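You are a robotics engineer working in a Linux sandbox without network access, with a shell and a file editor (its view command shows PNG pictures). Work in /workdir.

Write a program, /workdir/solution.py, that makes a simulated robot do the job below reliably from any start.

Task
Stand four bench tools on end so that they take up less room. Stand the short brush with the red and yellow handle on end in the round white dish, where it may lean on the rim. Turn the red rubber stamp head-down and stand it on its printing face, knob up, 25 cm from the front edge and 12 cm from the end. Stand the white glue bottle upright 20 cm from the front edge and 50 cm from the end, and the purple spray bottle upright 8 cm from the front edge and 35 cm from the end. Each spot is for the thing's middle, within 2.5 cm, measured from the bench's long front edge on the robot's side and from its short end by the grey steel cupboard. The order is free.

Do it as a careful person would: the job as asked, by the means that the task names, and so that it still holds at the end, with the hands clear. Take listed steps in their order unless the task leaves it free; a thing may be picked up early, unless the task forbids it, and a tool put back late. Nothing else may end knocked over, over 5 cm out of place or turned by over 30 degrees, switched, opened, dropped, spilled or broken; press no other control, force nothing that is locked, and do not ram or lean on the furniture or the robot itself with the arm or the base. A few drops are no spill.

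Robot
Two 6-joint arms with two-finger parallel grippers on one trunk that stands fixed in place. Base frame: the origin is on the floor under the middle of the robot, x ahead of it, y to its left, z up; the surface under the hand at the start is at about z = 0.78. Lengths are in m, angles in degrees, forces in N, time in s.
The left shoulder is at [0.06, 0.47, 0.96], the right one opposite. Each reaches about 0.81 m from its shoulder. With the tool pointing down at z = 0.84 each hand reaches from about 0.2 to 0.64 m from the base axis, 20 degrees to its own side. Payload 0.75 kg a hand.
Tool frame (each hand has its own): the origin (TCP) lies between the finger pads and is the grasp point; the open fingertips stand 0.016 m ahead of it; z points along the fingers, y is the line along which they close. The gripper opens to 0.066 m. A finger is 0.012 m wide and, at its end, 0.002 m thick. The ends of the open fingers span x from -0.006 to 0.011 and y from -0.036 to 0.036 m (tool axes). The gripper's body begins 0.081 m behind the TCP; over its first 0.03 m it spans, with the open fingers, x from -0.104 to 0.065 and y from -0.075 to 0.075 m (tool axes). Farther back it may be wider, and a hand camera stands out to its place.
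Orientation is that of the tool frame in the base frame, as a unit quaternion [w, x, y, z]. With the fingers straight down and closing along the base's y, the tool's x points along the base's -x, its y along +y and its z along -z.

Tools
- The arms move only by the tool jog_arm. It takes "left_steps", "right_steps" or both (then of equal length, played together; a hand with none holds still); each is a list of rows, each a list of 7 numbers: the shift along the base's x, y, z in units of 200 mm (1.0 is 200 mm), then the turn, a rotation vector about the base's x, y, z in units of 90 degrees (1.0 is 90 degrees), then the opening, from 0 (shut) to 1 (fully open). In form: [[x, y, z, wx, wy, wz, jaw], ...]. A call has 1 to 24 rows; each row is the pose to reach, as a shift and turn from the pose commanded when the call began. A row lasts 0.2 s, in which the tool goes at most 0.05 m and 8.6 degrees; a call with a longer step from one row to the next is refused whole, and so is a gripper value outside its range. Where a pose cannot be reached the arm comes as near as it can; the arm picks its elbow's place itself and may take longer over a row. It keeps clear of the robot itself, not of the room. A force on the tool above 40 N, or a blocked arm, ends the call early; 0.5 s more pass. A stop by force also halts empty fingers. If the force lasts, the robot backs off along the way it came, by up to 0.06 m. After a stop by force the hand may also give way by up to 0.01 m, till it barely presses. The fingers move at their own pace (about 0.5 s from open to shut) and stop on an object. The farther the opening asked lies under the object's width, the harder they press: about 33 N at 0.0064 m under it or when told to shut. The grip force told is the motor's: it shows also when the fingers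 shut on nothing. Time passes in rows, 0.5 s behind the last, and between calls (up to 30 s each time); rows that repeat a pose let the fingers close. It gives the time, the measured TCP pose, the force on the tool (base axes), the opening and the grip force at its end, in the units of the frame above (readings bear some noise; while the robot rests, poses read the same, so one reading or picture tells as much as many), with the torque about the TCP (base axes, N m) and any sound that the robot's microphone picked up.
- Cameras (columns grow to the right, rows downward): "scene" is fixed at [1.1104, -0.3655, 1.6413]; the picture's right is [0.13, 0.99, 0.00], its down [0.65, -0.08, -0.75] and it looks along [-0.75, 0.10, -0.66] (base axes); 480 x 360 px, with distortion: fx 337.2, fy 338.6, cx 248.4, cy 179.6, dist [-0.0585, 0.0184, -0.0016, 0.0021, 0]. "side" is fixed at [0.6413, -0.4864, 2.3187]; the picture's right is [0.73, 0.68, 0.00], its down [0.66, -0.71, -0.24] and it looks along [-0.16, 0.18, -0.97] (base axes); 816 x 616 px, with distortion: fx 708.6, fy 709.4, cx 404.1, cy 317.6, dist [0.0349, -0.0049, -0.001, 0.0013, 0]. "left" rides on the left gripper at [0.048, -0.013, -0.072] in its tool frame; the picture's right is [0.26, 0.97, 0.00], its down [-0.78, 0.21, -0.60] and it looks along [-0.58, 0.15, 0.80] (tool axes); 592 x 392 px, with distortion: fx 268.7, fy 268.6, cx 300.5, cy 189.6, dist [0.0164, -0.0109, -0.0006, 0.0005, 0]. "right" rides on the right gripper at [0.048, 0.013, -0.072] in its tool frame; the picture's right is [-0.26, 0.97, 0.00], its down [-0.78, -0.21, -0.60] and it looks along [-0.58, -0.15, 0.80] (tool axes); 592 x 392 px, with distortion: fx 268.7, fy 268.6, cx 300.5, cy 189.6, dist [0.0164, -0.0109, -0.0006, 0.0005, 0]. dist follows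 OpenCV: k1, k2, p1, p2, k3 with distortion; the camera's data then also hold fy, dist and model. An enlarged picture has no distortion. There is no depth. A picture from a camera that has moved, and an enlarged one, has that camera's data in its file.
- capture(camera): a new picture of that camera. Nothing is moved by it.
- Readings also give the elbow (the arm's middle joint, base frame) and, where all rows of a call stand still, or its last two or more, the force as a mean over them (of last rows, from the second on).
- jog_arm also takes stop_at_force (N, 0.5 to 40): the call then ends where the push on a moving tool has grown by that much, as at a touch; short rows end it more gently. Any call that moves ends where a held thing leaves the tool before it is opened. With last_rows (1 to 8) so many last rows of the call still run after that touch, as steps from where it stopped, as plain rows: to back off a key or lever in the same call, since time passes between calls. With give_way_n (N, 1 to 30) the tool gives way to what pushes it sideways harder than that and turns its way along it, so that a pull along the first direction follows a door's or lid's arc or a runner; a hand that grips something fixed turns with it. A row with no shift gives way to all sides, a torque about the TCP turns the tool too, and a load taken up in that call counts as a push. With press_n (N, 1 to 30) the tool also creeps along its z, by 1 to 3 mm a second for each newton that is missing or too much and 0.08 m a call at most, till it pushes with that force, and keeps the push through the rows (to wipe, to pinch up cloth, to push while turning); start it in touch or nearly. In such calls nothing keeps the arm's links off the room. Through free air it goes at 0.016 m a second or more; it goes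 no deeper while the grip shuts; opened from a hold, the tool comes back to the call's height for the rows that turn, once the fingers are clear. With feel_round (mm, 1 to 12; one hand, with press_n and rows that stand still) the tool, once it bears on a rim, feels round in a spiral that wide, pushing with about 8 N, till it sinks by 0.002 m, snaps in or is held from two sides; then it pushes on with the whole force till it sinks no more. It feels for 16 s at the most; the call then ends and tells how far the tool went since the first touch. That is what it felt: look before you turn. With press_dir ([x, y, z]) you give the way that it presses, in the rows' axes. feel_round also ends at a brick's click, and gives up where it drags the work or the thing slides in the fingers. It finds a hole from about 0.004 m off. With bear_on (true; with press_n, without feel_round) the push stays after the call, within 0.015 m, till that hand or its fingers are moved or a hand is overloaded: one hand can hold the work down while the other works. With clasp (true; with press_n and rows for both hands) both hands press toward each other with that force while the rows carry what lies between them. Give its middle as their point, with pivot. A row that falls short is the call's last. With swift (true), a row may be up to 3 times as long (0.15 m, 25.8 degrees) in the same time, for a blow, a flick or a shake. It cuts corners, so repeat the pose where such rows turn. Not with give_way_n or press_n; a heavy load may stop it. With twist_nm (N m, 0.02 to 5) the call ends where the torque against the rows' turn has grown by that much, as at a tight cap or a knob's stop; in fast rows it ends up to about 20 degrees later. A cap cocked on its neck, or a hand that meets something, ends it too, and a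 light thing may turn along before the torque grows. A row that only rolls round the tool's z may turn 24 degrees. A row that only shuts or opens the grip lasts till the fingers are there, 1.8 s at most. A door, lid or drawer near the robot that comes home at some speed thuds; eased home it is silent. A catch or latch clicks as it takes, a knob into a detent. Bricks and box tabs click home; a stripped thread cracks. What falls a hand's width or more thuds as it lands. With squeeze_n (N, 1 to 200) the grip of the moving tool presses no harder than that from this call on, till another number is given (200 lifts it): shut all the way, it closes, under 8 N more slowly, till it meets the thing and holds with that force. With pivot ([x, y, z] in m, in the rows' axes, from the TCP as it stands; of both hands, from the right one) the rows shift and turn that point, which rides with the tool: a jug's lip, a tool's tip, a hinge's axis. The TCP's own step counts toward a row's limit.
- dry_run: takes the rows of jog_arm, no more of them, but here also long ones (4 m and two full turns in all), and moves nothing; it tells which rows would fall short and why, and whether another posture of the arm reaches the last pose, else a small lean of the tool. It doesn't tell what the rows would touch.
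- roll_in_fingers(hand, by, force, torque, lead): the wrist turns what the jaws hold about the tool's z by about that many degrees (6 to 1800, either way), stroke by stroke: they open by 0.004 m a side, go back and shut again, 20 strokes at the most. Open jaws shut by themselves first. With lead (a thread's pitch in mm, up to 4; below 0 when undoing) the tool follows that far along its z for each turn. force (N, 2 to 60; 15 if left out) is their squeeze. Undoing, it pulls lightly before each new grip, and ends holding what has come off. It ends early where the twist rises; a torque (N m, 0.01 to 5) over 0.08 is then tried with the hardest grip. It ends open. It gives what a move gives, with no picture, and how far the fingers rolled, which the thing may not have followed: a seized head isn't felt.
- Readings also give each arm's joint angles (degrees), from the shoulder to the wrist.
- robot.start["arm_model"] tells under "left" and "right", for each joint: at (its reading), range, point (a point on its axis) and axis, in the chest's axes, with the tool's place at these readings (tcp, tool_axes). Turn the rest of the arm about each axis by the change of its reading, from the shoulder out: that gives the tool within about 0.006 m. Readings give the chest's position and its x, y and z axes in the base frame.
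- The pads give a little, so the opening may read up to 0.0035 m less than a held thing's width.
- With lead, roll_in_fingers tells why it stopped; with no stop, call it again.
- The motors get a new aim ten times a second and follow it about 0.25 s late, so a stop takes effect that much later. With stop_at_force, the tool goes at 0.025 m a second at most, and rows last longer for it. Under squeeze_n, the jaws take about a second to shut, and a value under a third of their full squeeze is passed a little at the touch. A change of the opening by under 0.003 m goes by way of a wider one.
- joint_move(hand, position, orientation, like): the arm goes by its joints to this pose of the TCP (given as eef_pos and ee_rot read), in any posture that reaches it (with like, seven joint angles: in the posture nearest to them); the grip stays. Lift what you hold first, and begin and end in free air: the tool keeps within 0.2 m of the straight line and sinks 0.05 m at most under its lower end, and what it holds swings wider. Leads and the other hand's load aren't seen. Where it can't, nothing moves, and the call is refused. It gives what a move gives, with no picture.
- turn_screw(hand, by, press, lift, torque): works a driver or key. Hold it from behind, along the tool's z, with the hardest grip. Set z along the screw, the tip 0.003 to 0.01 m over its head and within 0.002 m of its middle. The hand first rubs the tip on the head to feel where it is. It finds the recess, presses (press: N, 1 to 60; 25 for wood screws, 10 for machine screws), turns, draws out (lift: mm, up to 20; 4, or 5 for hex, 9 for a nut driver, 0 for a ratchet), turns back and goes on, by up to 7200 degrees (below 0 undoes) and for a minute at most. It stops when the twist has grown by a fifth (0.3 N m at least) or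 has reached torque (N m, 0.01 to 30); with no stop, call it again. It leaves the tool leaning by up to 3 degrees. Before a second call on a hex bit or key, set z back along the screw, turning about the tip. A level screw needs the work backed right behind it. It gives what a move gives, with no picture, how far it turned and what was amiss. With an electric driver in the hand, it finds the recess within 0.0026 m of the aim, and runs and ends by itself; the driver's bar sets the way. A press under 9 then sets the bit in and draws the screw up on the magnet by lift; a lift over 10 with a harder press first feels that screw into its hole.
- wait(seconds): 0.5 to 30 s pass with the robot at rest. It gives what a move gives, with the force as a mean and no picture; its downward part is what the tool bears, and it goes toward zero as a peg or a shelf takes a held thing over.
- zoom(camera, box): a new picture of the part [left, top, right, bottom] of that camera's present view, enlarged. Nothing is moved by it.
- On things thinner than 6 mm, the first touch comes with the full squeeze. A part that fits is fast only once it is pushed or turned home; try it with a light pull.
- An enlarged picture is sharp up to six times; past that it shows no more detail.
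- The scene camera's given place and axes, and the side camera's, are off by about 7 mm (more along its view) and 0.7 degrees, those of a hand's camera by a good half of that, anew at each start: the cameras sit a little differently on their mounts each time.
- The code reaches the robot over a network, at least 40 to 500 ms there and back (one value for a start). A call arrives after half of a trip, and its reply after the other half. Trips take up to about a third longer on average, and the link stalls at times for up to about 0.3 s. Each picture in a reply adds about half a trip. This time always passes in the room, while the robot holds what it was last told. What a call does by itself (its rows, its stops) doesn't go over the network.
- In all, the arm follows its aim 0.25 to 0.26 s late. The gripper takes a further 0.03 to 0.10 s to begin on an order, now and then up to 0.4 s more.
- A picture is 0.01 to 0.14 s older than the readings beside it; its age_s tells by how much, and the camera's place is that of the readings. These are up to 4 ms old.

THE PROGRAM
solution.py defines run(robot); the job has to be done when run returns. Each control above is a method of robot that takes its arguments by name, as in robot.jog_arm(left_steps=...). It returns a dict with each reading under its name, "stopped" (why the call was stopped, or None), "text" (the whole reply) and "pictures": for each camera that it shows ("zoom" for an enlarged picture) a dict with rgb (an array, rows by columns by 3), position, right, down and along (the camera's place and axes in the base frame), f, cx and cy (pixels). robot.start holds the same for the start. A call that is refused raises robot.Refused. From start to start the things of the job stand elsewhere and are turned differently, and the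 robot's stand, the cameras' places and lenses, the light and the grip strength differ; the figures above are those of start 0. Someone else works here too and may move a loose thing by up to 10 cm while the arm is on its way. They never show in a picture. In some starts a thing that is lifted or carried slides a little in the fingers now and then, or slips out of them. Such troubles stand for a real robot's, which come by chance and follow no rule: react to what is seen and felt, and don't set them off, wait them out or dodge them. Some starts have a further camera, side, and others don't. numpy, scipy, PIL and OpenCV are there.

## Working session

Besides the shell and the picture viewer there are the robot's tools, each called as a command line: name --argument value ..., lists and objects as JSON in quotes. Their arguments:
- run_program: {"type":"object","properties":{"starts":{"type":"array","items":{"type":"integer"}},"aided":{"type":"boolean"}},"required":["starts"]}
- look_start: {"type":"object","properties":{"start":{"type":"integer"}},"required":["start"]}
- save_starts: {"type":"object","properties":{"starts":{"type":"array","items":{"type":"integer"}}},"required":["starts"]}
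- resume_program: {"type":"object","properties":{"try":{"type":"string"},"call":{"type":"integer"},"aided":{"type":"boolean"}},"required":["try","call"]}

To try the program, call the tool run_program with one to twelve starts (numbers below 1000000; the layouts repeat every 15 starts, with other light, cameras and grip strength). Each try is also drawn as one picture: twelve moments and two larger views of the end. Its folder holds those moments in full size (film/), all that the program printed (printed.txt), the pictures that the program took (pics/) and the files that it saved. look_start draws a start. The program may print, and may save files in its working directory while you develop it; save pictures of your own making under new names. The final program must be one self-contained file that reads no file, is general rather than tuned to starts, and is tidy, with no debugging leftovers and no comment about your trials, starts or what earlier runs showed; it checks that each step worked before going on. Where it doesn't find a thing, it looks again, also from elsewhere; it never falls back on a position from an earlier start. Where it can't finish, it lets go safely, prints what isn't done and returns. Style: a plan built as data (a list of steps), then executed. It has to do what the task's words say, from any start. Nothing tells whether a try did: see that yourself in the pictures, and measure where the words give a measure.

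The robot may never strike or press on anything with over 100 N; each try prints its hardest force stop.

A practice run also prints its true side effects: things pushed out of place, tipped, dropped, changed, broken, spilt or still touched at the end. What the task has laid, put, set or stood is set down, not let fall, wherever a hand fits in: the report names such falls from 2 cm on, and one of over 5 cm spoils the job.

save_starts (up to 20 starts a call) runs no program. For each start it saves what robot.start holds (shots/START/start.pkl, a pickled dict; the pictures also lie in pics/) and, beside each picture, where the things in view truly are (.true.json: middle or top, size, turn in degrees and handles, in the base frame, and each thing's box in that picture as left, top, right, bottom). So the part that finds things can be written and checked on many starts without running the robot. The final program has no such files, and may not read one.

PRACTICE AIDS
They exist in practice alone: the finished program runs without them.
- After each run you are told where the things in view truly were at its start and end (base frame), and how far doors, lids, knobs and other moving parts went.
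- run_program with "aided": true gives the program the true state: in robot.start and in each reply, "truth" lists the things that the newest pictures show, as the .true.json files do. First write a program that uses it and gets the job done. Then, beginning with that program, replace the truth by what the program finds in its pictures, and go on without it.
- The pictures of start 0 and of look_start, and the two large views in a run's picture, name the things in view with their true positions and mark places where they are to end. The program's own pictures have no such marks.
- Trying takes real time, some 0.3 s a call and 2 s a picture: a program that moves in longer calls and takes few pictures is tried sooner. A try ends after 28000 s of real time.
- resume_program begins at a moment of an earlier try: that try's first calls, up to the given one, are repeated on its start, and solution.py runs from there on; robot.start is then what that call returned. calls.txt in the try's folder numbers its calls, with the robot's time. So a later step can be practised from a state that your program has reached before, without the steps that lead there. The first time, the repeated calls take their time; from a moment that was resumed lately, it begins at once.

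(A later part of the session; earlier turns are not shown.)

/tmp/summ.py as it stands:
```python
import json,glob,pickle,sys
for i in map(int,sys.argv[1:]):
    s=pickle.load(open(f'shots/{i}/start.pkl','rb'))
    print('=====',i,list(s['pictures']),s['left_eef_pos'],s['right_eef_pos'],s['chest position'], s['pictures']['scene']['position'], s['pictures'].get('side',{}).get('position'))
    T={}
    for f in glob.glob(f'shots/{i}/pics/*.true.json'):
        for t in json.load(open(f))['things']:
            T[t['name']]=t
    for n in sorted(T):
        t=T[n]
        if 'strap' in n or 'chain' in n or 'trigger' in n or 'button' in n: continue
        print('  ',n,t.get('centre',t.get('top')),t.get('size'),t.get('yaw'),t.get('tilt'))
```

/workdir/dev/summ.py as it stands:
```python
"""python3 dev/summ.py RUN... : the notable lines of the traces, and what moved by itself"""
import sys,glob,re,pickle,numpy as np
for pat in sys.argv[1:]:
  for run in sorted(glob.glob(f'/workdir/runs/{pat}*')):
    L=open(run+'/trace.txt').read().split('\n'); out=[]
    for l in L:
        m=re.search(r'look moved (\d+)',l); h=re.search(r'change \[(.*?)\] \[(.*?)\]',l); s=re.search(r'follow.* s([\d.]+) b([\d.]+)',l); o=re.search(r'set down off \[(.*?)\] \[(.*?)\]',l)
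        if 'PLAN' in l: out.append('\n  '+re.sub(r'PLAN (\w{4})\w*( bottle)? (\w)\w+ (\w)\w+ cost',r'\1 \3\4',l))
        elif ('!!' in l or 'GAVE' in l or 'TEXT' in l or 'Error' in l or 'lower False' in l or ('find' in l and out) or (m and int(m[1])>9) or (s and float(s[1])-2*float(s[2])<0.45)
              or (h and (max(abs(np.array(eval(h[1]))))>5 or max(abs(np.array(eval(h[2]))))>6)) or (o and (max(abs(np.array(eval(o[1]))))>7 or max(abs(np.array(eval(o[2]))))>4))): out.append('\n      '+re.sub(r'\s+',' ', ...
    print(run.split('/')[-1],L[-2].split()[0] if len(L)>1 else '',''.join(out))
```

```bash
cd /workdir; for r in 16 41 42 43; do grep "follow brush" runs/016_start$r/trace.txt | tail -1 | cut -c1-140; done; python3 dev/summ.py 016_start16 016_start17 016_start4 | grep -v "find \|follow" | cut -c1-150 | sed 's/  */ /g'
```

```text
#462   follow brush e802 s0.76 b0.02 c[454,-18,856] tilt 14 | err [-2,1,2] true tilt 76 foot 8
#366   follow brush e756 s0.65 b0.03 c[481,43,856] tilt 13 | err [-2,-1,1] true tilt 77 foot 8
#272   follow brush e580 s0.76 b0.02 c[498,-3,857] tilt 12 | err [0,-1,2] true tilt 77 foot 8
#317   follow brush e745 s0.70 b0.02 c[486,-12,855] tilt 11 | err [-8,0,0] true tilt 77 foot 8
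016_start16 #462 
 #43 !! NOTE belief shifted brush
 #43 brus ls 10.8 at [0,5,37] tilt 105
 #53 look moved 80
 #53 brus rs 7.6 at [0,5,43] tilt 75
 #100 brus rf 1.4 at [0,5,97] tilt 85
 #154 !! NOTE belief shifted glue bottle
 #154 glue rf 0.2 at [0,0,144] tilt 0
 #164 look moved 81
 #164 glue rf 0.2 at [0,0,144] tilt 0
 #205 look moved 147
 #207 glue rf 5.9 at [1,-2,143] tilt 45
 #216 look moved 99
 #216 glue rf 3.4 at [0,3,143] tilt 45
 #243 in hand e127 s0.94 b0.00 change [1,0,1] [1,-26,0] c[416,-164,888] tilt 26 | err [-3,1,1] true tilt 27 foot 19 w28.7
 #264 !! NOTE belief shifted spray bottle
 #264 spra lf 0.4 at [0,0,178] tilt 0
 #276 look moved 80
 #276 spra lf 0.4 at [0,0,178] tilt 0
 #320 !! NOTE belief shifted stamp
 #320 stam ls 8.2 at [0,2,59] tilt 120
 #330 look moved 80
 #330 stam ls 10.1 at [0,2,60] tilt 100
 #376 stam lf 1.2 at [0,2,61] tilt 60
016_start17 #580 
 #44 brus rf 0.7 at [0,5,99] tilt 75
 #95 look moved 42
 #97 brus lf 3.5 at [0,-12,103] tilt 45
 #118 in hand e214 s0.85 b0.00 change [-1,-1,1] [0,-10,1] c[407,37,844] tilt 60 | err [2,7,-10] true tilt 31 foot 31 w25.9
 #146 look moved 49
 #148 brus lf 2.0 at [0,-14,114] tilt 65
 #170 !! send Trouble('stopped in row 7 (left hand): the force on the tool passed its limit at 40 N (the readings are from after the stop); the c
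 #170 !! travel Trouble('stopped in row 7 (left hand): the force on the tool passed its limit at 40 N (the readings are from after the stop); the
 #171 TEXT ['stops so far: 1, the hardest at 40 N']
 #172 TEXT ['stops so far: 1, the hardest at 40 N']
 #172 GAVE UP
 #173 TEXT ['heard: thud', 'stops so far: 1, the hardest at 40 N']
 #173 !! perform Trouble('the pose is out of reach')
 #176 TEXT ['stops so far: 1, the hardest at 40 N']
 #185 TEXT ['stops so far: 1, the hardest at 40 N']
 #188 TEXT ['stops so far: 1, the hardest at 40 N']
 #192 TEXT ['stops so far: 1, the hardest at 40 N']
 #194 TEXT ['stops so far: 1, the hardest at 40 N']
 #196 TEXT ['stops so far: 1, the hardest at 40 N']
 #199 TEXT ['stops so far: 1, the hardest at 40 N']
 #202 TEXT ['stops so far: 1, the hardest at 40 N']
 #205 TEXT ['stops so far: 1, the hardest at 40 N']
 #209 TEXT ['stops so far: 1, the hardest at 40 N']
 #211 TEXT ['stops so far: 1, the hardest at 40 N']
 #213 TEXT ['stops so far: 1, the hardest at 40 N']
 #216 TEXT ['stops so far: 1, the hardest at 40 N']
 #216 brus lf 2.0 at [0,-13,102] tilt 55
 #217 TEXT ['stops so far: 1, the hardest at 40 N']
 #219 TEXT ['stops so far: 1, the hardest at 40 N']
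 #225 TEXT ['stops so far: 1, the hardest at 40 N']
 #229 TEXT ['stops so far: 1, the hardest at 40 N']
 #230 TEXT ['stops so far: 1, the hardest at 40 N']
 #231 TEXT ['stops so far: 1, the hardest at 40 N']
 #232 TEXT ['stops so far: 1, the hardest at 40 N']
 #233 TEXT ['stops so far: 1, the hardest at 40 N']
 #237 TEXT ['stops so far: 1, the hardest at 40 N']
 #240 TEXT ['stops so far: 1, the hardest at 40 N']
 #241 TEXT ['stops so far: 1, the hardest at 40 N']
 #248 TEXT ['stops so far: 1, the hardest at 40 N']
 #249 TEXT ['stops so far: 1, the hardest at 40 N']
 #250 TEXT ['stops so far: 1, the hardest at 40 N']
 #251 TEXT ['stops so far: 1, the hardest at 40 N']
 #252 TEXT ['stops so far: 1, the hardest at 40 N']
 #253 TEXT ['stops so far: 1, the hardest at 40 N']
 #254 TEXT ['stops so far: 1, the hardest at 40 N']
 #255 TEXT ['stops so far: 1, the hardest at 40 N']
 #256 TEXT ['stops so far: 1, the hardest at 40 N']
 #257 TEXT ['stops so far: 1, the hardest at 40 N']
 #258 TEXT ['stops so far: 1, the hardest at 40 N']
 #263 glue rf 0.4 at [0,0,144] tilt 0
 #265 TEXT ['stops so far: 1, the hardest at 40 N']
 #266 TEXT ['stops so far: 1, the hardest at 40 N']
 #268 TEXT ['stops so far: 1, the hardest at 40 N']
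 #274 TEXT ['stops so far: 1, the hardest at 40 N']
 #278 TEXT ['stops so far: 1, the hardest at 40 N']
 #279 TEXT ['stops so far: 1, the hardest at 40 N']
 #280 TEXT ['stops so far: 1, the hardest at 40 N']
 #281 TEXT ['stops so far: 1, the hardest at 40 N']
 #286 TEXT ['stops so far: 1, the hardest at 40 N']
 #290 TEXT ['stops so far: 1, the hardest at 40 N']
 #291 TEXT ['stops so far: 1, the hardest at 40 N']
 #292 TEXT ['stops so far: 1, the hardest at 40 N']
 #293 TEXT ['stops so far: 1, the hardest at 40 N']
 #294 TEXT ['stops so far: 1, the hardest at 40 N']
 #295 TEXT ['stops so far: 1, the hardest at 40 N']
 #296 TEXT ['stops so far: 1, the hardest at 40 N']
 #297 TEXT ['stops so far: 1, the hardest at 40 N']
 #298 TEXT ['stops so far: 1, the hardest at 40 N']
 #303 spra lf 0.4 at [0,0,178] tilt 0
 #306 TEXT ['stops so far: 1, the hardest at 40 N']
 #307 TEXT ['stops so far: 1, the hardest at 40 N']
 #308 TEXT ['stops so far: 1, the hardest at 40 N']
 #309 TEXT ['stops so far: 1, the hardest at 40 N']
 #315 TEXT ['stops so far: 1, the hardest at 40 N']
 #319 TEXT ['stops so far: 1, the hardest at 40 N']
 #320 TEXT ['stops so far: 1, the hardest at 40 N']
 #321 TEXT ['stops so far: 1, the hardest at 40 N']
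 #322 TEXT ['stops so far: 1, the hardest at 40 N']
 #323 TEXT ['stops so far: 1, the hardest at 40 N']
 #328 TEXT ['stops so far: 1, the hardest at 40 N']
 #329 TEXT ['stops so far: 1, the hardest at 40 N']
 #332 in hand e218 s0.58 b0.07 change [-1,1,-3] [1,-1,-11] c[242,-9,902] tilt 24 | err [3,2,-2] true tilt 25 foot 10 w32.4
 #333 TEXT ['stops so far: 1, the hardest at 40 N']
 #334 TEXT ['stops so far: 1, the hardest at 40 N']
 #338 TEXT ['stops so far: 1, the hardest at 40 N']
 #339 TEXT ['stops so far: 1, the hardest at 40 N']
 #340 TEXT ['stops so far: 1, the hardest at 40 N']
 #341 TEXT ['stops so far: 1, the hardest at 40 N']
 #342 TEXT ['stops so far: 1, the hardest at 40 N']
 #343 TEXT ['stops so far: 1, the hardest at 40 N']
 #344 TEXT ['stops so far: 1, the hardest at 40 N']
 #345 TEXT ['stops so far: 1, the hardest at 40 N']
 #346 TEXT ['stops so far: 1, the hardest at 40 N']
 #347 TEXT ['stops so far: 1, the hardest at 40 N']
 #348 TEXT ['stops so far: 1, the hardest at 40 N']
 #353 !! look Trouble('the spray bottle is not to be seen')
 #353 !! perform Trouble('the spray bottle is not to be seen')
 #354 TEXT ['stops so far: 1, the hardest at 40 N']
 #356 TEXT ['stops so far: 1, the hardest at 40 N']
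 #365 TEXT ['stops so far: 1, the hardest at 40 N']
 #368 TEXT ['stops so far: 1, the hardest at 40 N']
 #372 TEXT ['stops so far: 1, the hardest at 40 N']
 #374 TEXT ['stops so far: 1, the hardest at 40 N']
 #376 TEXT ['stops so far: 1, the hardest at 40 N']
 #379 TEXT ['stops so far: 1, the hardest at 40 N']
 #382 TEXT ['stops so far: 1, the hardest at 40 N']
 #385 TEXT ['stops so far: 1, the hardest at 40 N']
 #389 TEXT ['stops so far: 1, the hardest at 40 N']
 #391 TEXT ['stops so far: 1, the hardest at 40 N']
 #393 TEXT ['stops so far: 1, the hardest at 40 N']
 #396 TEXT ['stops so far: 1, the hardest at 40 N']
 #396 spra lf 14.8 at [0,-2,145] tilt 90
 #397 TEXT ['stops so far: 1, the hardest at 40 N']
 #400 TEXT ['stops so far: 1, the hardest at 40 N']
 #406 TEXT ['stops so far: 1, the hardest at 40 N']
 #410 TEXT ['stops so far: 1, the hardest at 40 N']
 #411 TEXT ['stops so far: 1, the hardest at 40 N']
 #412 TEXT ['stops so far: 1, the hardest at 40 N']
 #413 TEXT ['stops so far: 1, the hardest at 40 N']
 #414 TEXT ['stops so far: 1, the hardest at 40 N']
 #417 in hand e169 s0.47 b0.02 change [3,-3,0] [2,-14,-1] c[244,21,843] tilt 97 | err [1,2,-3] true tilt 100 foot 19 w25.9
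 #423 TEXT ['stops so far: 1, the hardest at 40 N']
 #424 TEXT ['stops so far: 1, the hardest at 40 N']
 #427 in hand e355 s0.69 b0.03 change [-1,-1,7] [-2,-3,1] c[284,8,914] tilt 3 | err [2,2,-1] true tilt 3 foot 22 w24.7
 #428 TEXT ['stops so far: 1, the hardest at 40 N']
 #429 TEXT ['stops so far: 1, the hardest at 40 N']
 #430 TEXT ['stops so far: 1, the hardest at 40 N']
 #431 TEXT ['stops so far: 1, the hardest at 40 N']
 #432 TEXT ['stops so far: 1, the hardest at 40 N']
 #433 TEXT ['stops so far: 1, the hardest at 40 N']
 #434 TEXT ['stops so far: 1, the hardest at 40 N']
 #435 TEXT ['stops so far: 1, the hardest at 40 N']
 #436 TEXT ['stops so far: 1, the hardest at 40 N']
 #437 TEXT ['stops so far: 1, the hardest at 40 N']
 #438 TEXT ['stops so far: 1, the hardest at 40 N']
 #439 TEXT ['stops so far: 1, the hardest at 40 N']
 #444 stam ls 8.5 at [0,-2,60] tilt 100
 #445 TEXT ['stops so far: 1, the hardest at 40 N']
 #449 TEXT ['stops so far: 1, the hardest at 40 N']
 #455 TEXT ['stops so far: 1, the hardest at 40 N']
 #459 TEXT ['stops so far: 1, the hardest at 40 N']
 #460 TEXT ['stops so far: 1, the hardest at 40 N']
 #461 TEXT ['stops so far: 1, the hardest at 40 N']
 #462 TEXT ['stops so far: 1, the hardest at 40 N']
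 #463 TEXT ['stops so far: 1, the hardest at 40 N']
 #464 TEXT ['stops so far: 1, the hardest at 40 N']
 #465 TEXT ['stops so far: 1, the hardest at 40 N']
 #466 TEXT ['stops so far: 1, the hardest at 40 N']
 #467 TEXT ['stops so far: 1, the hardest at 40 N']
 #472 TEXT ['stops so far: 1, the hardest at 40 N']
 #473 TEXT ['stops so far: 1, the hardest at 40 N']
 #477 TEXT ['stops so far: 1, the hardest at 40 N']
 #478 TEXT ['stops so far: 1, the hardest at 40 N']
 #479 TEXT ['stops so far: 1, the hardest at 40 N']
 #480 TEXT ['stops so far: 1, the hardest at 40 N']
 #481 TEXT ['stops so far: 1, the hardest at 40 N']
 #482 TEXT ['stops so far: 1, the hardest at 40 N']
 #483 TEXT ['stops so far: 1, the hardest at 40 N']
 #484 TEXT ['stops so far: 1, the hardest at 40 N']
 #485 TEXT ['stops so far: 1, the hardest at 40 N']
 #490 stam lf 1.1 at [0,-2,61] tilt 60
 #491 TEXT ['stops so far: 1, the hardest at 40 N']
 #494 TEXT ['stops so far: 1, the hardest at 40 N']
 #500 TEXT ['stops so far: 1, the hardest at 40 N']
 #504 TEXT ['stops so far: 1, the hardest at 40 N']
 #505 TEXT ['stops so far: 1, the hardest at 40 N']
 #506 TEXT ['stops so far: 1, the hardest at 40 N']
 #507 TEXT ['stops so far: 1, the hardest at 40 N']
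 #508 TEXT ['stops so far: 1, the hardest at 40 N']
 #509 TEXT ['stops so far: 1, the hardest at 40 N']
 #510 TEXT ['stops so far: 1, the hardest at 40 N']
 #511 TEXT ['stops so far: 1, the hardest at 40 N']
 #512 TEXT ['stops so far: 1, the hardest at 40 N']
 #513 TEXT ['stops so far: 1, the hardest at 40 N']
 #516 in hand e191 s0.94 b0.02 change [0,-1,-1] [0,16,0] c[428,210,807] tilt 74 | err [2,2,-1] true tilt 75 foot 4 w25.7
 #517 TEXT ['stops so far: 1, the hardest at 40 N']
 #519 TEXT ['stops so far: 1, the hardest at 40 N']
 #520 TEXT ['stops so far: 1, the hardest at 40 N']
 #524 TEXT ['stops so far: 1, the hardest at 40 N']
 #525 TEXT ['stops so far: 1, the hardest at 40 N']
 #526 TEXT ['stops so far: 1, the hardest at 40 N']
 #527 TEXT ['stops so far: 1, the hardest at 40 N']
 #528 TEXT ['stops so far: 1, the hardest at 40 N']
 #529 TEXT ['stops so far: 1, the hardest at 40 N']
 #530 TEXT ['stops so far: 1, the hardest at 40 N']
 #531 TEXT ['stops so far: 1, the hardest at 40 N']
 #532 TEXT ['stops so far: 1, the hardest at 40 N']
 #533 TEXT ['stops so far: 1, the hardest at 40 N']
 #534 TEXT ['stops so far: 1, the hardest at 40 N']
 #539 TEXT ['stops so far: 1, the hardest at 40 N']
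 #548 TEXT ['stops so far: 1, the hardest at 40 N']
 #551 TEXT ['stops so far: 1, the hardest at 40 N']
 #555 TEXT ['stops so far: 1, the hardest at 40 N']
 #557 TEXT ['stops so far: 1, the hardest at 40 N']
 #559 TEXT ['stops so far: 1, the hardest at 40 N']
 #562 TEXT ['stops so far: 1, the hardest at 40 N']
 #565 TEXT ['stops so far: 1, the hardest at 40 N']
 #568 TEXT ['stops so far: 1, the hardest at 40 N']
 #572 TEXT ['stops so far: 1, the hardest at 40 N']
 #574 TEXT ['stops so far: 1, the hardest at 40 N']
 #576 TEXT ['stops so far: 1, the hardest at 40 N']
 #579 TEXT ['stops so far: 1, the hardest at 40 N']
 #580 TEXT ['stops so far: 1, the hardest at 40 N']
016_start41 #366 
 #43 brus lf 1.5 at [0,5,99] tilt 75
 #93 look moved 44
 #95 brus lf 1.6 at [0,5,111] tilt 85
 #142 glue rf 0.5 at [0,0,144] tilt 0
 #186 spra lf 0.4 at [0,0,178] tilt 0
 #230 stam ls 8.6 at [0,2,60] tilt 100
 #279 stam lf 1.3 at [0,2,61] tilt 60
016_start42 #272 
 #41 brus rf 1.4 at [0,5,97] tilt 85
 #83 glue rf 0.4 at [0,0,144] tilt 0
 #116 spra lf 0.5 at [-1,0,178] tilt 10
 #150 look moved 15
 #151 stam ls 12.1 at [0,-2,59] tilt 110
 #192 stam lf 1.2 at [0,-2,61] tilt 60
016_start43 #317 
 #43 brus rf 1.1 at [0,4,100] tilt 65
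 #94 glue rf 0.2 at [0,0,144] tilt 0
 #131 spra lf 0.5 at [-1,0,178] tilt 10
 #172 stam ls 11.0 at [0,2,59] tilt 120
 #181 look moved 63
 #181 stam ls 11.8 at [0,-2,59] tilt 120
 #229 stam lf 1.2 at [0,-2,61] tilt 60
```

```bash
cd /workdir; ls; ls src dev; wc -l src/*; ls runs 2>/dev/null | tail; cat dev/mk.py
```

```text
__pycache__
dev
mos.py
pics
runs
shots
solution.py
src
start0
v
dev:
base0.py
base1.py
cal0.py
e1.py
e2.py
e3.py
lg.py
lib.py
mk.py
moved.py
pics.py
rec.py
rows.py
scen.py
summ.py
trace.py
vis0.py
vis1.py
x_survey.py

src:
10_head.py
20_view.py
30_arm.py
40_motion.py
50_calibrate.py
60_shapes.py
70_room.py
80_plan.py
85_eyes.py
90_job.py
   93 src/10_head.py
  206 src/20_view.py
  111 src/30_arm.py
  109 src/40_motion.py
  116 src/50_calibrate.py
  302 src/60_shapes.py
  101 src/70_room.py
  158 src/80_plan.py
   75 src/85_eyes.py
  331 src/90_job.py
 1602 total
015_start14
015_start7
015_start8
015_start9
016_start15
016_start16
016_start17
016_start41
016_start42
016_start43
"""python3 dev/mk.py upto tail.py : builds solution.py from the parts, the recorder and a tail"""
import sys; from dev.lib import source
open('/workdir/solution.py','w').write(source(sys.argv[1])+''.join(open(f).read() for f in sys.argv[2:]))
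```

```bash
cd /workdir; cat src/10_head* src/90_job*
```

```text
"""Stands a brush, a stamp, a glue bottle and a spray bottle on end on the bench.

The specks on the bench top serve as landmarks: they calibrate the cameras and the arms against
each other. Things are found by fitting their shapes to the pictures, and every move is planned
round what the pictures show. PLAN, at the end of the file, lists the steps; run() executes them.
"""
from contextlib import suppress
from dataclasses import dataclass
from functools import cached_property
from itertools import cycle, product

import cv2
import numpy as np
from scipy import ndimage
from scipy.cluster.hierarchy import fclusterdata
from scipy.spatial import ConvexHull, cKDTree
from scipy.spatial.transform import Rotation

TOP = 0.78                      # height of the bench top
DEG = np.pi / 180
X, Y, Z = np.eye(3)
SIDES = ("left", "right")


class Trouble(Exception):
    """An attempt cannot go on as planned."""


class Blocked(Trouble):
    """A step cannot be planned as things stand."""


# ---------------------------------------------------------------------------------- geometry
# Poses are 4x4 matrices; all helpers also take stacks of them.

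def frame(rotation=np.eye(3), position=(0, 0, 0)):
    rotation, position = np.asarray(rotation), np.asarray(position)
    pose = np.zeros(np.broadcast_shapes(rotation.shape[:-2], position.shape[:-1]) + (4, 4))
    pose[..., :3, :3], pose[..., :3, 3], pose[..., 3, 3] = rotation, position, 1
    return pose


def shift(position):
    return frame(position=position)


def turn(axis, angle):
    """Rotation about a unit axis."""
    angle = np.asarray(angle, float)[..., None, None]
    cross = np.array([[0, -axis[2], axis[1]], [axis[2], 0, -axis[0]], [-axis[1], axis[0], 0]])
    return frame(np.eye(3) + np.sin(angle) * cross + (1 - np.cos(angle)) * (cross @ cross))


def twist(six):
    """Pose from a shift and a rotation vector."""
    return frame(Rotation.from_rotvec(six[..., 3:]).as_matrix(), six[..., :3])


def nudged(pose, six):
    """The pose shifted, and turned about its own origin, in base axes."""
    step = twist(six)
    return frame(step[..., :3, :3] @ pose[..., :3, :3], pose[..., :3, 3] + step[..., :3, 3])


def difference(pose, origin):
    """The six numbers that nudge origin to pose."""
    rotation = pose[..., :3, :3] @ np.swapaxes(origin[..., :3, :3], -1, -2)
    return np.concatenate([pose[..., :3, 3] - origin[..., :3, 3],
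                           Rotation.from_matrix(rotation).as_rotvec()], -1)


def apart(pose, other):
    """Distance and angle between two poses."""
    six = difference(pose, other)
    return np.linalg.norm(six[..., :3], axis=-1), np.linalg.norm(six[..., 3:], axis=-1)


def between(start, end, count):
    """Poses on the straight way from start to end, both included."""
    return nudged(start, np.linspace(0, 1, count)[:, None] * difference(end, start))


def placed(pose, points):
    return points @ np.swapaxes(pose[..., :3, :3], -1, -2) + pose[..., None, :3, 3]


def jacobian(function, at, step=1e-5):
    base = function(at)
    return np.stack([(function(at + d) - base) / step for d in np.eye(len(at)) * step], -1)


inverse = np.linalg.inv



# -------------------------------------------------------------------------------------- steps

YAWS = turn(Z, np.arange(0, 360, 15) * DEG)


@dataclass
class StandAt:
    """Stand a thing upright with its middle this far from the bench's front edge and from its end."""
    thing: Shape
    from_front: float
    from_end: float

    @property
    def involves(self):
        return [self.thing]

    def spot(self, job):
        return job.room.bench @ shift((self.from_front, -self.from_end, 0))

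    def goals(self, job, space):
        poses = self.spot(job) @ YAWS @ shift(-self.thing.middle * (1, 1, 0))
        return poses, standing_costs(space, self.thing, poses)

    def done(self, job):
        pose = job.things[self.thing]
        miss = np.linalg.norm((self.thing.centre(pose) - self.spot(job)[:3, 3])[:2])
        return miss < 0.016 and pose[2, 2] > np.cos(8 * DEG)


@dataclass
class StandIn:
    """Stand a thing on end in a dish, leaning back a little, so that it comes to rest on the rim."""
    thing: Shape
    dish: Shape

    @property
    def involves(self):
        return [self.thing, self.dish]

    def spot(self, job):
        return shift(job.things[self.dish][:3, 3] + DISH_FLOOR * Z)

    def goals(self, job, space):
        poses = self.spot(job) @ YAWS @ shift(-DISH_RADIUS / 3 * Y) @ turn(X, 13 * DEG)
        return poses, np.zeros(len(poses))

    def done(self, job):
        pose = job.things[self.thing]
        foot = pose[:3, 3] - job.things[self.dish][:3, 3]
        return np.linalg.norm(foot[:2]) < DISH_RADIUS and foot[2] < 0.025 and pose[2, 2] > np.cos(28 * DEG)


@dataclass
class MoveAside:
    """Shift a thing to a free spot where it is out of the way of another step."""
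    thing: Shape
    for_step: object

    @property
    def involves(self):
        return [self.thing]

    def goals(self, job, space):
        poses = stages_for(space, job.room, self.thing, job.things[self.thing])
        wanted = np.array([job.things[self.for_step.thing], self.for_step.spot(job)])[:, :2, 3]
        room = cKDTree(wanted).query(self.thing.centre(poses)[:, :2])[0]
        return poses, (np.maximum(0.22 - room, 0) / 0.03) ** 2


# ------------------------------------------------------------------------------------ the job

SHAVES = (0, 0.006, 0.012, 0.02)    # how much of the mapped clutter is doubted, in turn, while no step can be planned


class Job:
    """Keeps track of the things, and carries them to their places."""

    def __init__(self, robot, plan):
        self.arms = [Arm(robot, side) for side in SIDES]
        self.eyes = Eyes(robot, self.arms)
        self.agenda, self.shapes = list(plan), [shape for step in plan for shape in step.involves]
        self.things, self.room, self.in_doubt = {}, None, True
        self.shave, self.cleared = 0.0, set()

    def space(self, *without):
        return Space(self.room, {shape: pose for shape, pose in self.things.items() if shape not in without}, self.shave)

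    # Finding things

    def survey(self):
        """Finds all things and maps what else is on the bench."""
        self.park(self.arms)
        views = self.eyes.survey()
        bench = self.room.bench if self.room else find_bench(views)
        sightings = {shape: self.find(shape, views, np.inf) for shape in self.shapes}
        self.things = {shape: sighting.pose for shape, sighting in sightings.items() if sighting}
        self.room, self.in_doubt = Room(bench, views, self.things), False

    def follow(self, shape, views):
        """Seeks a thing about where it was."""
        pose = self.things[shape]
        return favoured(fit(shape, shape.settled(pose), views), [fit(shape, pose, views, PROPPED)])

    def find(self, shape, views, radius):
        """Seeks a thing within a radius of where it was."""
        if shape not in self.things:
            return search(shape, views, np.ones(VOXELS.shape[:2], bool))
        near = np.linalg.norm((VOXELS[:, :, 0] - shape.centre(self.things[shape]))[..., :2], axis=-1) < radius
        sighting = self.follow(shape, views)
        return sighting if sighting and sighting.merit > 0.6 else favoured(None, [sighting, search(shape, views, near)])

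    def outline(self, *shapes):
        return np.vstack([placed(self.things[shape], shape.corners) for shape in shapes])

    def look(self, arm, shape):
        """Looks where a thing is now; tells how far that is from where it was thought to be."""
        before, close = self.outline(shape), self.eyes.glance(arm)
        sighting = self.follow(shape, [close] + self.eyes.zoom(before, 0.04))
        if not sighting or sighting.merit < 0.45:
            sighting = self.find(shape, [close] + self.eyes.zoom(before, 0.13), 0.16)
        if not sighting:
            raise Trouble(f"the {shape.name} is not to be seen")
        self.things[shape] = sighting.pose
        return cKDTree(before).query(self.outline(shape))[0].max()

    def disturbed(self, *apart_from):
        """Whether a look from afar shows that a thing or some clutter has gone from its place."""
        views = self.eyes.zoom(self.outline(*self.things), 0.06)
        return self.room.disturbed(views) or any(fit(shape, pose, views, FIXED).bare > 0.3
                                                 for shape, pose in self.things.items() if shape not in apart_from)

    def review(self):
        """Surveys anew if there is any doubt where things are, and before the job is taken for done."""
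        if self.in_doubt or len(self.things) < len(self.shapes) or not self.open_steps() or self.disturbed():
            self.survey()

    def look_in_hand(self, arm, shape):
        """Looks how the thing sits in the fingers: it may have slid down, or swung about their line."""
        if not arm.holding:
            raise Trouble(f"the {shape.name} has slipped out of the hand")
        views = [self.eyes.glance(arm)]
        views += self.eyes.zoom(placed(arm.pose @ inverse(arm.hold), shape.corners), 0.04)
        unmoved, *moved = (
            fit(shape, shift(-slid * Z) @ arm.pose @ turn(Y, swing * DEG) @ inverse(arm.hold), views, HELD, arm.pose)
            for slid in (0, 0.012, 0.024) for swing in (0, -20, 20, -45, 45, -70, 70))
        sighting = favoured(unmoved, moved)
        if not sighting:
            raise Trouble(f"the {shape.name} is not to be seen in the hand")
        self.things[shape], arm.hold = sighting.pose, inverse(sighting.pose) @ arm.pose

    # Moving

    def travel(self, arm, goal, space, held=None):
        if np.isnan(goal).any():
            raise Trouble("the pose is out of reach")
        load = placed(inverse(arm.hold), held.corners[::5]) if held else None
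        for leg in plan_route(space, arm, goal, load):
            arm.glide(leg, pace=0.5 if held else 1.0)

    def park(self, arms):
        for arm in arms:
            if abs(arm.q - PARK).max() < 5 * DEG:
                continue
            if self.room:
                self.travel(arm, PARK, self.space())
            else:
                arm.glide([arm.q - np.array([0, 20, 0, 0, 0, 0]) * DEG, PARK])

    def transfer_for(self, step, *without):
        space = self.space(step.thing, *without)
        return plan_transfer(space, self.room, self.arms, step.thing, self.things[step.thing], *step.goals(self, space))

    def approach(self, step):
        """Brings a hand round the thing, and tells the transfer that it is to make."""
        shape = step.thing
        for _ in range(3):
            transfer = self.transfer_for(step)
            arm, grip = transfer.arm, transfer.grip
            self.park([other for other in self.arms if other is not arm])
            arm.set_jaw(grip.opening)
            self.travel(arm, arm.joints(self.things[shape] @ grip.tool @ HOVER), self.space())
            if self.disturbed(shape):
                raise Trouble("something on the bench has been moved")
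            if self.look(arm, shape) > 0.012:
                continue
            arm.slide(self.things[shape] @ grip.tool @ shift(-0.03 * Z))
            if self.look(arm, shape) < 0.008:
                return transfer
            arm.slide(arm.pose @ HOVER)
        raise Trouble(f"the {shape.name} does not stay put")

    def grasp(self, arm, shape, grip):
        """Shuts the hand on the thing; on a flat one with the fingertips on the bench."""
        tool = self.things[shape] @ grip.tool
        if (tool @ shift(0.015 * Z))[2, 3] < TOP + 0.005:
            arm.slide(shift(0.006 * Z) @ tool)
            arm.lower(0.018)
        else:
            arm.slide(tool)
            arm.settle(tool, tries=1)
        arm.hold = inverse(self.things[shape]) @ arm.pose
        arm.set_jaw(0)
        if abs(arm.width - grip.width) > 0.007:
            raise Trouble(f"the fingers missed the {shape.name}")

    def lift(self, arm, shape):
        """Raises the thing a little; says whether it has come along without sliding in the fingers."""
        taken = arm.hold[:3, 3]
        arm.settle(shift(0.02 * Z) @ arm.pose, tries=2)
        self.look_in_hand(arm, shape)
        return np.linalg.norm(arm.hold[:3, 3] - taken) < 0.01

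    def carry(self, step, transfer):
        """Takes the held thing to just over a target, and tells that target."""
        arm, shape = transfer.arm, step.thing
        others = [other for other in step.involves if other is not shape and transfer.final]
        for _ in range(4):
            space = self.space(shape)
            targets, costs = step.goals(self, space) if transfer.final else (transfer.targets, 0)
            grips = [Grip(arm.hold, transfer.grip.width, 0)]
            costs = costs + (grip_costs(space, arm, targets, grips)
                             + turning(arm, grips, self.things[shape], targets))[:, 0]
            if np.isinf(costs.min()):
                raise Trouble(f"the {shape.name} cannot be set down as it is held")
            target = targets[costs.argmin()]
            above = shift(max([0.015] + [other.height + 0.008 for other in others]) * Z) @ target
            self.travel(arm, arm.joints(above @ arm.hold), space, shape)
            self.look_in_hand(arm, shape)
            distance, angle = apart(self.things[shape], above)
            if all(self.look(arm, other) < 0.004 for other in others) and distance < 0.015 and angle < 10 * DEG:
                return target
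        raise Trouble(f"the {shape.name} does not stay put in the hand")

    def set_down(self, arm, shape, target):
        """Lowers the held thing until it stands on what is under it."""
        height = max((self.things[shape] - target)[2, 3], 0.012)
        arm.settle(shift(height * Z) @ target @ arm.hold, tries=2)
        arm.slide(shift(0.007 * Z) @ target @ arm.hold, pace=0.25)
        if not arm.lower(0.027):
            raise Trouble(f"the {shape.name} does not touch down")
        self.things[shape] = arm.pose @ inverse(arm.hold)
        self.things[shape][2, 3] = target[2, 3]

    def put_back(self, arm, shape, tool):
        """Lowers the held thing where the tool took it."""
        if np.linalg.norm((arm.pose - tool)[:2, 3]) > 0.01:
            lowest = placed(tool @ inverse(arm.hold), shape.corners)[:, 2].min()
            with suppress(Trouble):
                above = shift((max(TOP - lowest, 0) + 0.015) * Z) @ tool
                self.travel(arm, arm.joints(above), self.space(shape), shape)
        arm.lower(0.25)

    def let_go(self, arm, grip):
        """Opens the hand and draws it clear."""
        arm.set_jaw(max(grip.opening, arm.width + 0.015))
        arm.slide(arm.pose @ HOVER, pace=0.3)

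    def perform(self, step):
        """Takes a thing to its place, or to a stage on its way there."""
        transfer = self.approach(step)
        arm, shape = transfer.arm, step.thing
        taken_at = self.things[shape] @ transfer.grip.tool
        try:
            self.grasp(arm, shape, transfer.grip)
            if self.lift(arm, shape):
                self.set_down(arm, shape, self.carry(step, transfer))
            else:
                self.put_back(arm, shape, taken_at)
        except Trouble:
            if arm.holding:
                self.put_back(arm, shape, taken_at)
            raise
        finally:
            self.let_go(arm, transfer.grip)
        self.look(arm, shape)

    # Working through the plan

    def open_steps(self):
        return [step for step in self.agenda if not (set(step.involves) <= set(self.things) and step.done(self))]

    def clear_way(self, step):
        """Moves aside a thing that alone keeps this step from being done, and puts the step first."""
        for shape in self.things:
            if shape.grips and shape is not step.thing and (shape, step.thing) not in self.cleared:
                with suppress(Blocked):
                    self.transfer_for(step, shape)
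                    self.perform(MoveAside(shape, step))
                    self.cleared.add((shape, step.thing))
                    return self.agenda.sort(key=lambda other: other is not step)
        raise Blocked("nothing that can be moved is in the way")

    def advance(self):
        """Makes one transfer: for the first open step that can be done, or else to clear the way for one."""
        steps = [step for step in self.open_steps() if set(step.involves) <= set(self.things)]
        if not steps:
            raise Trouble("what is left cannot be found")
        for self.shave, action, step in product(SHAVES, (self.perform, self.clear_way), steps):
            with suppress(Blocked):
                return action(step)
        raise Trouble("no hand gets at what is left")


PLAN = [
    StandIn(BRUSH, DISH),
    StandAt(GLUE, from_front=0.20, from_end=0.50),
    StandAt(SPRAY, from_front=0.08, from_end=0.35),
    StandAt(STAMP, from_front=0.25, from_end=0.12),
]
TRANSFERS, SETBACKS = 30, 8     # how many of each the job may take


def run(robot):
    job, setbacks = Job(robot, PLAN), 0
    for _ in range(TRANSFERS):
        try:
            job.review()
            if not job.open_steps():
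                break
            job.advance()
        except Trouble as trouble:
            print("Setback:", trouble)
            job.in_doubt, setbacks = True, setbacks + 1
            if setbacks == SETBACKS:
                break
    with suppress(Trouble):
        job.park(job.arms)
    for step in job.open_steps():
        print(f"Not done: the {step.thing.name} does not stand in its place.")
```

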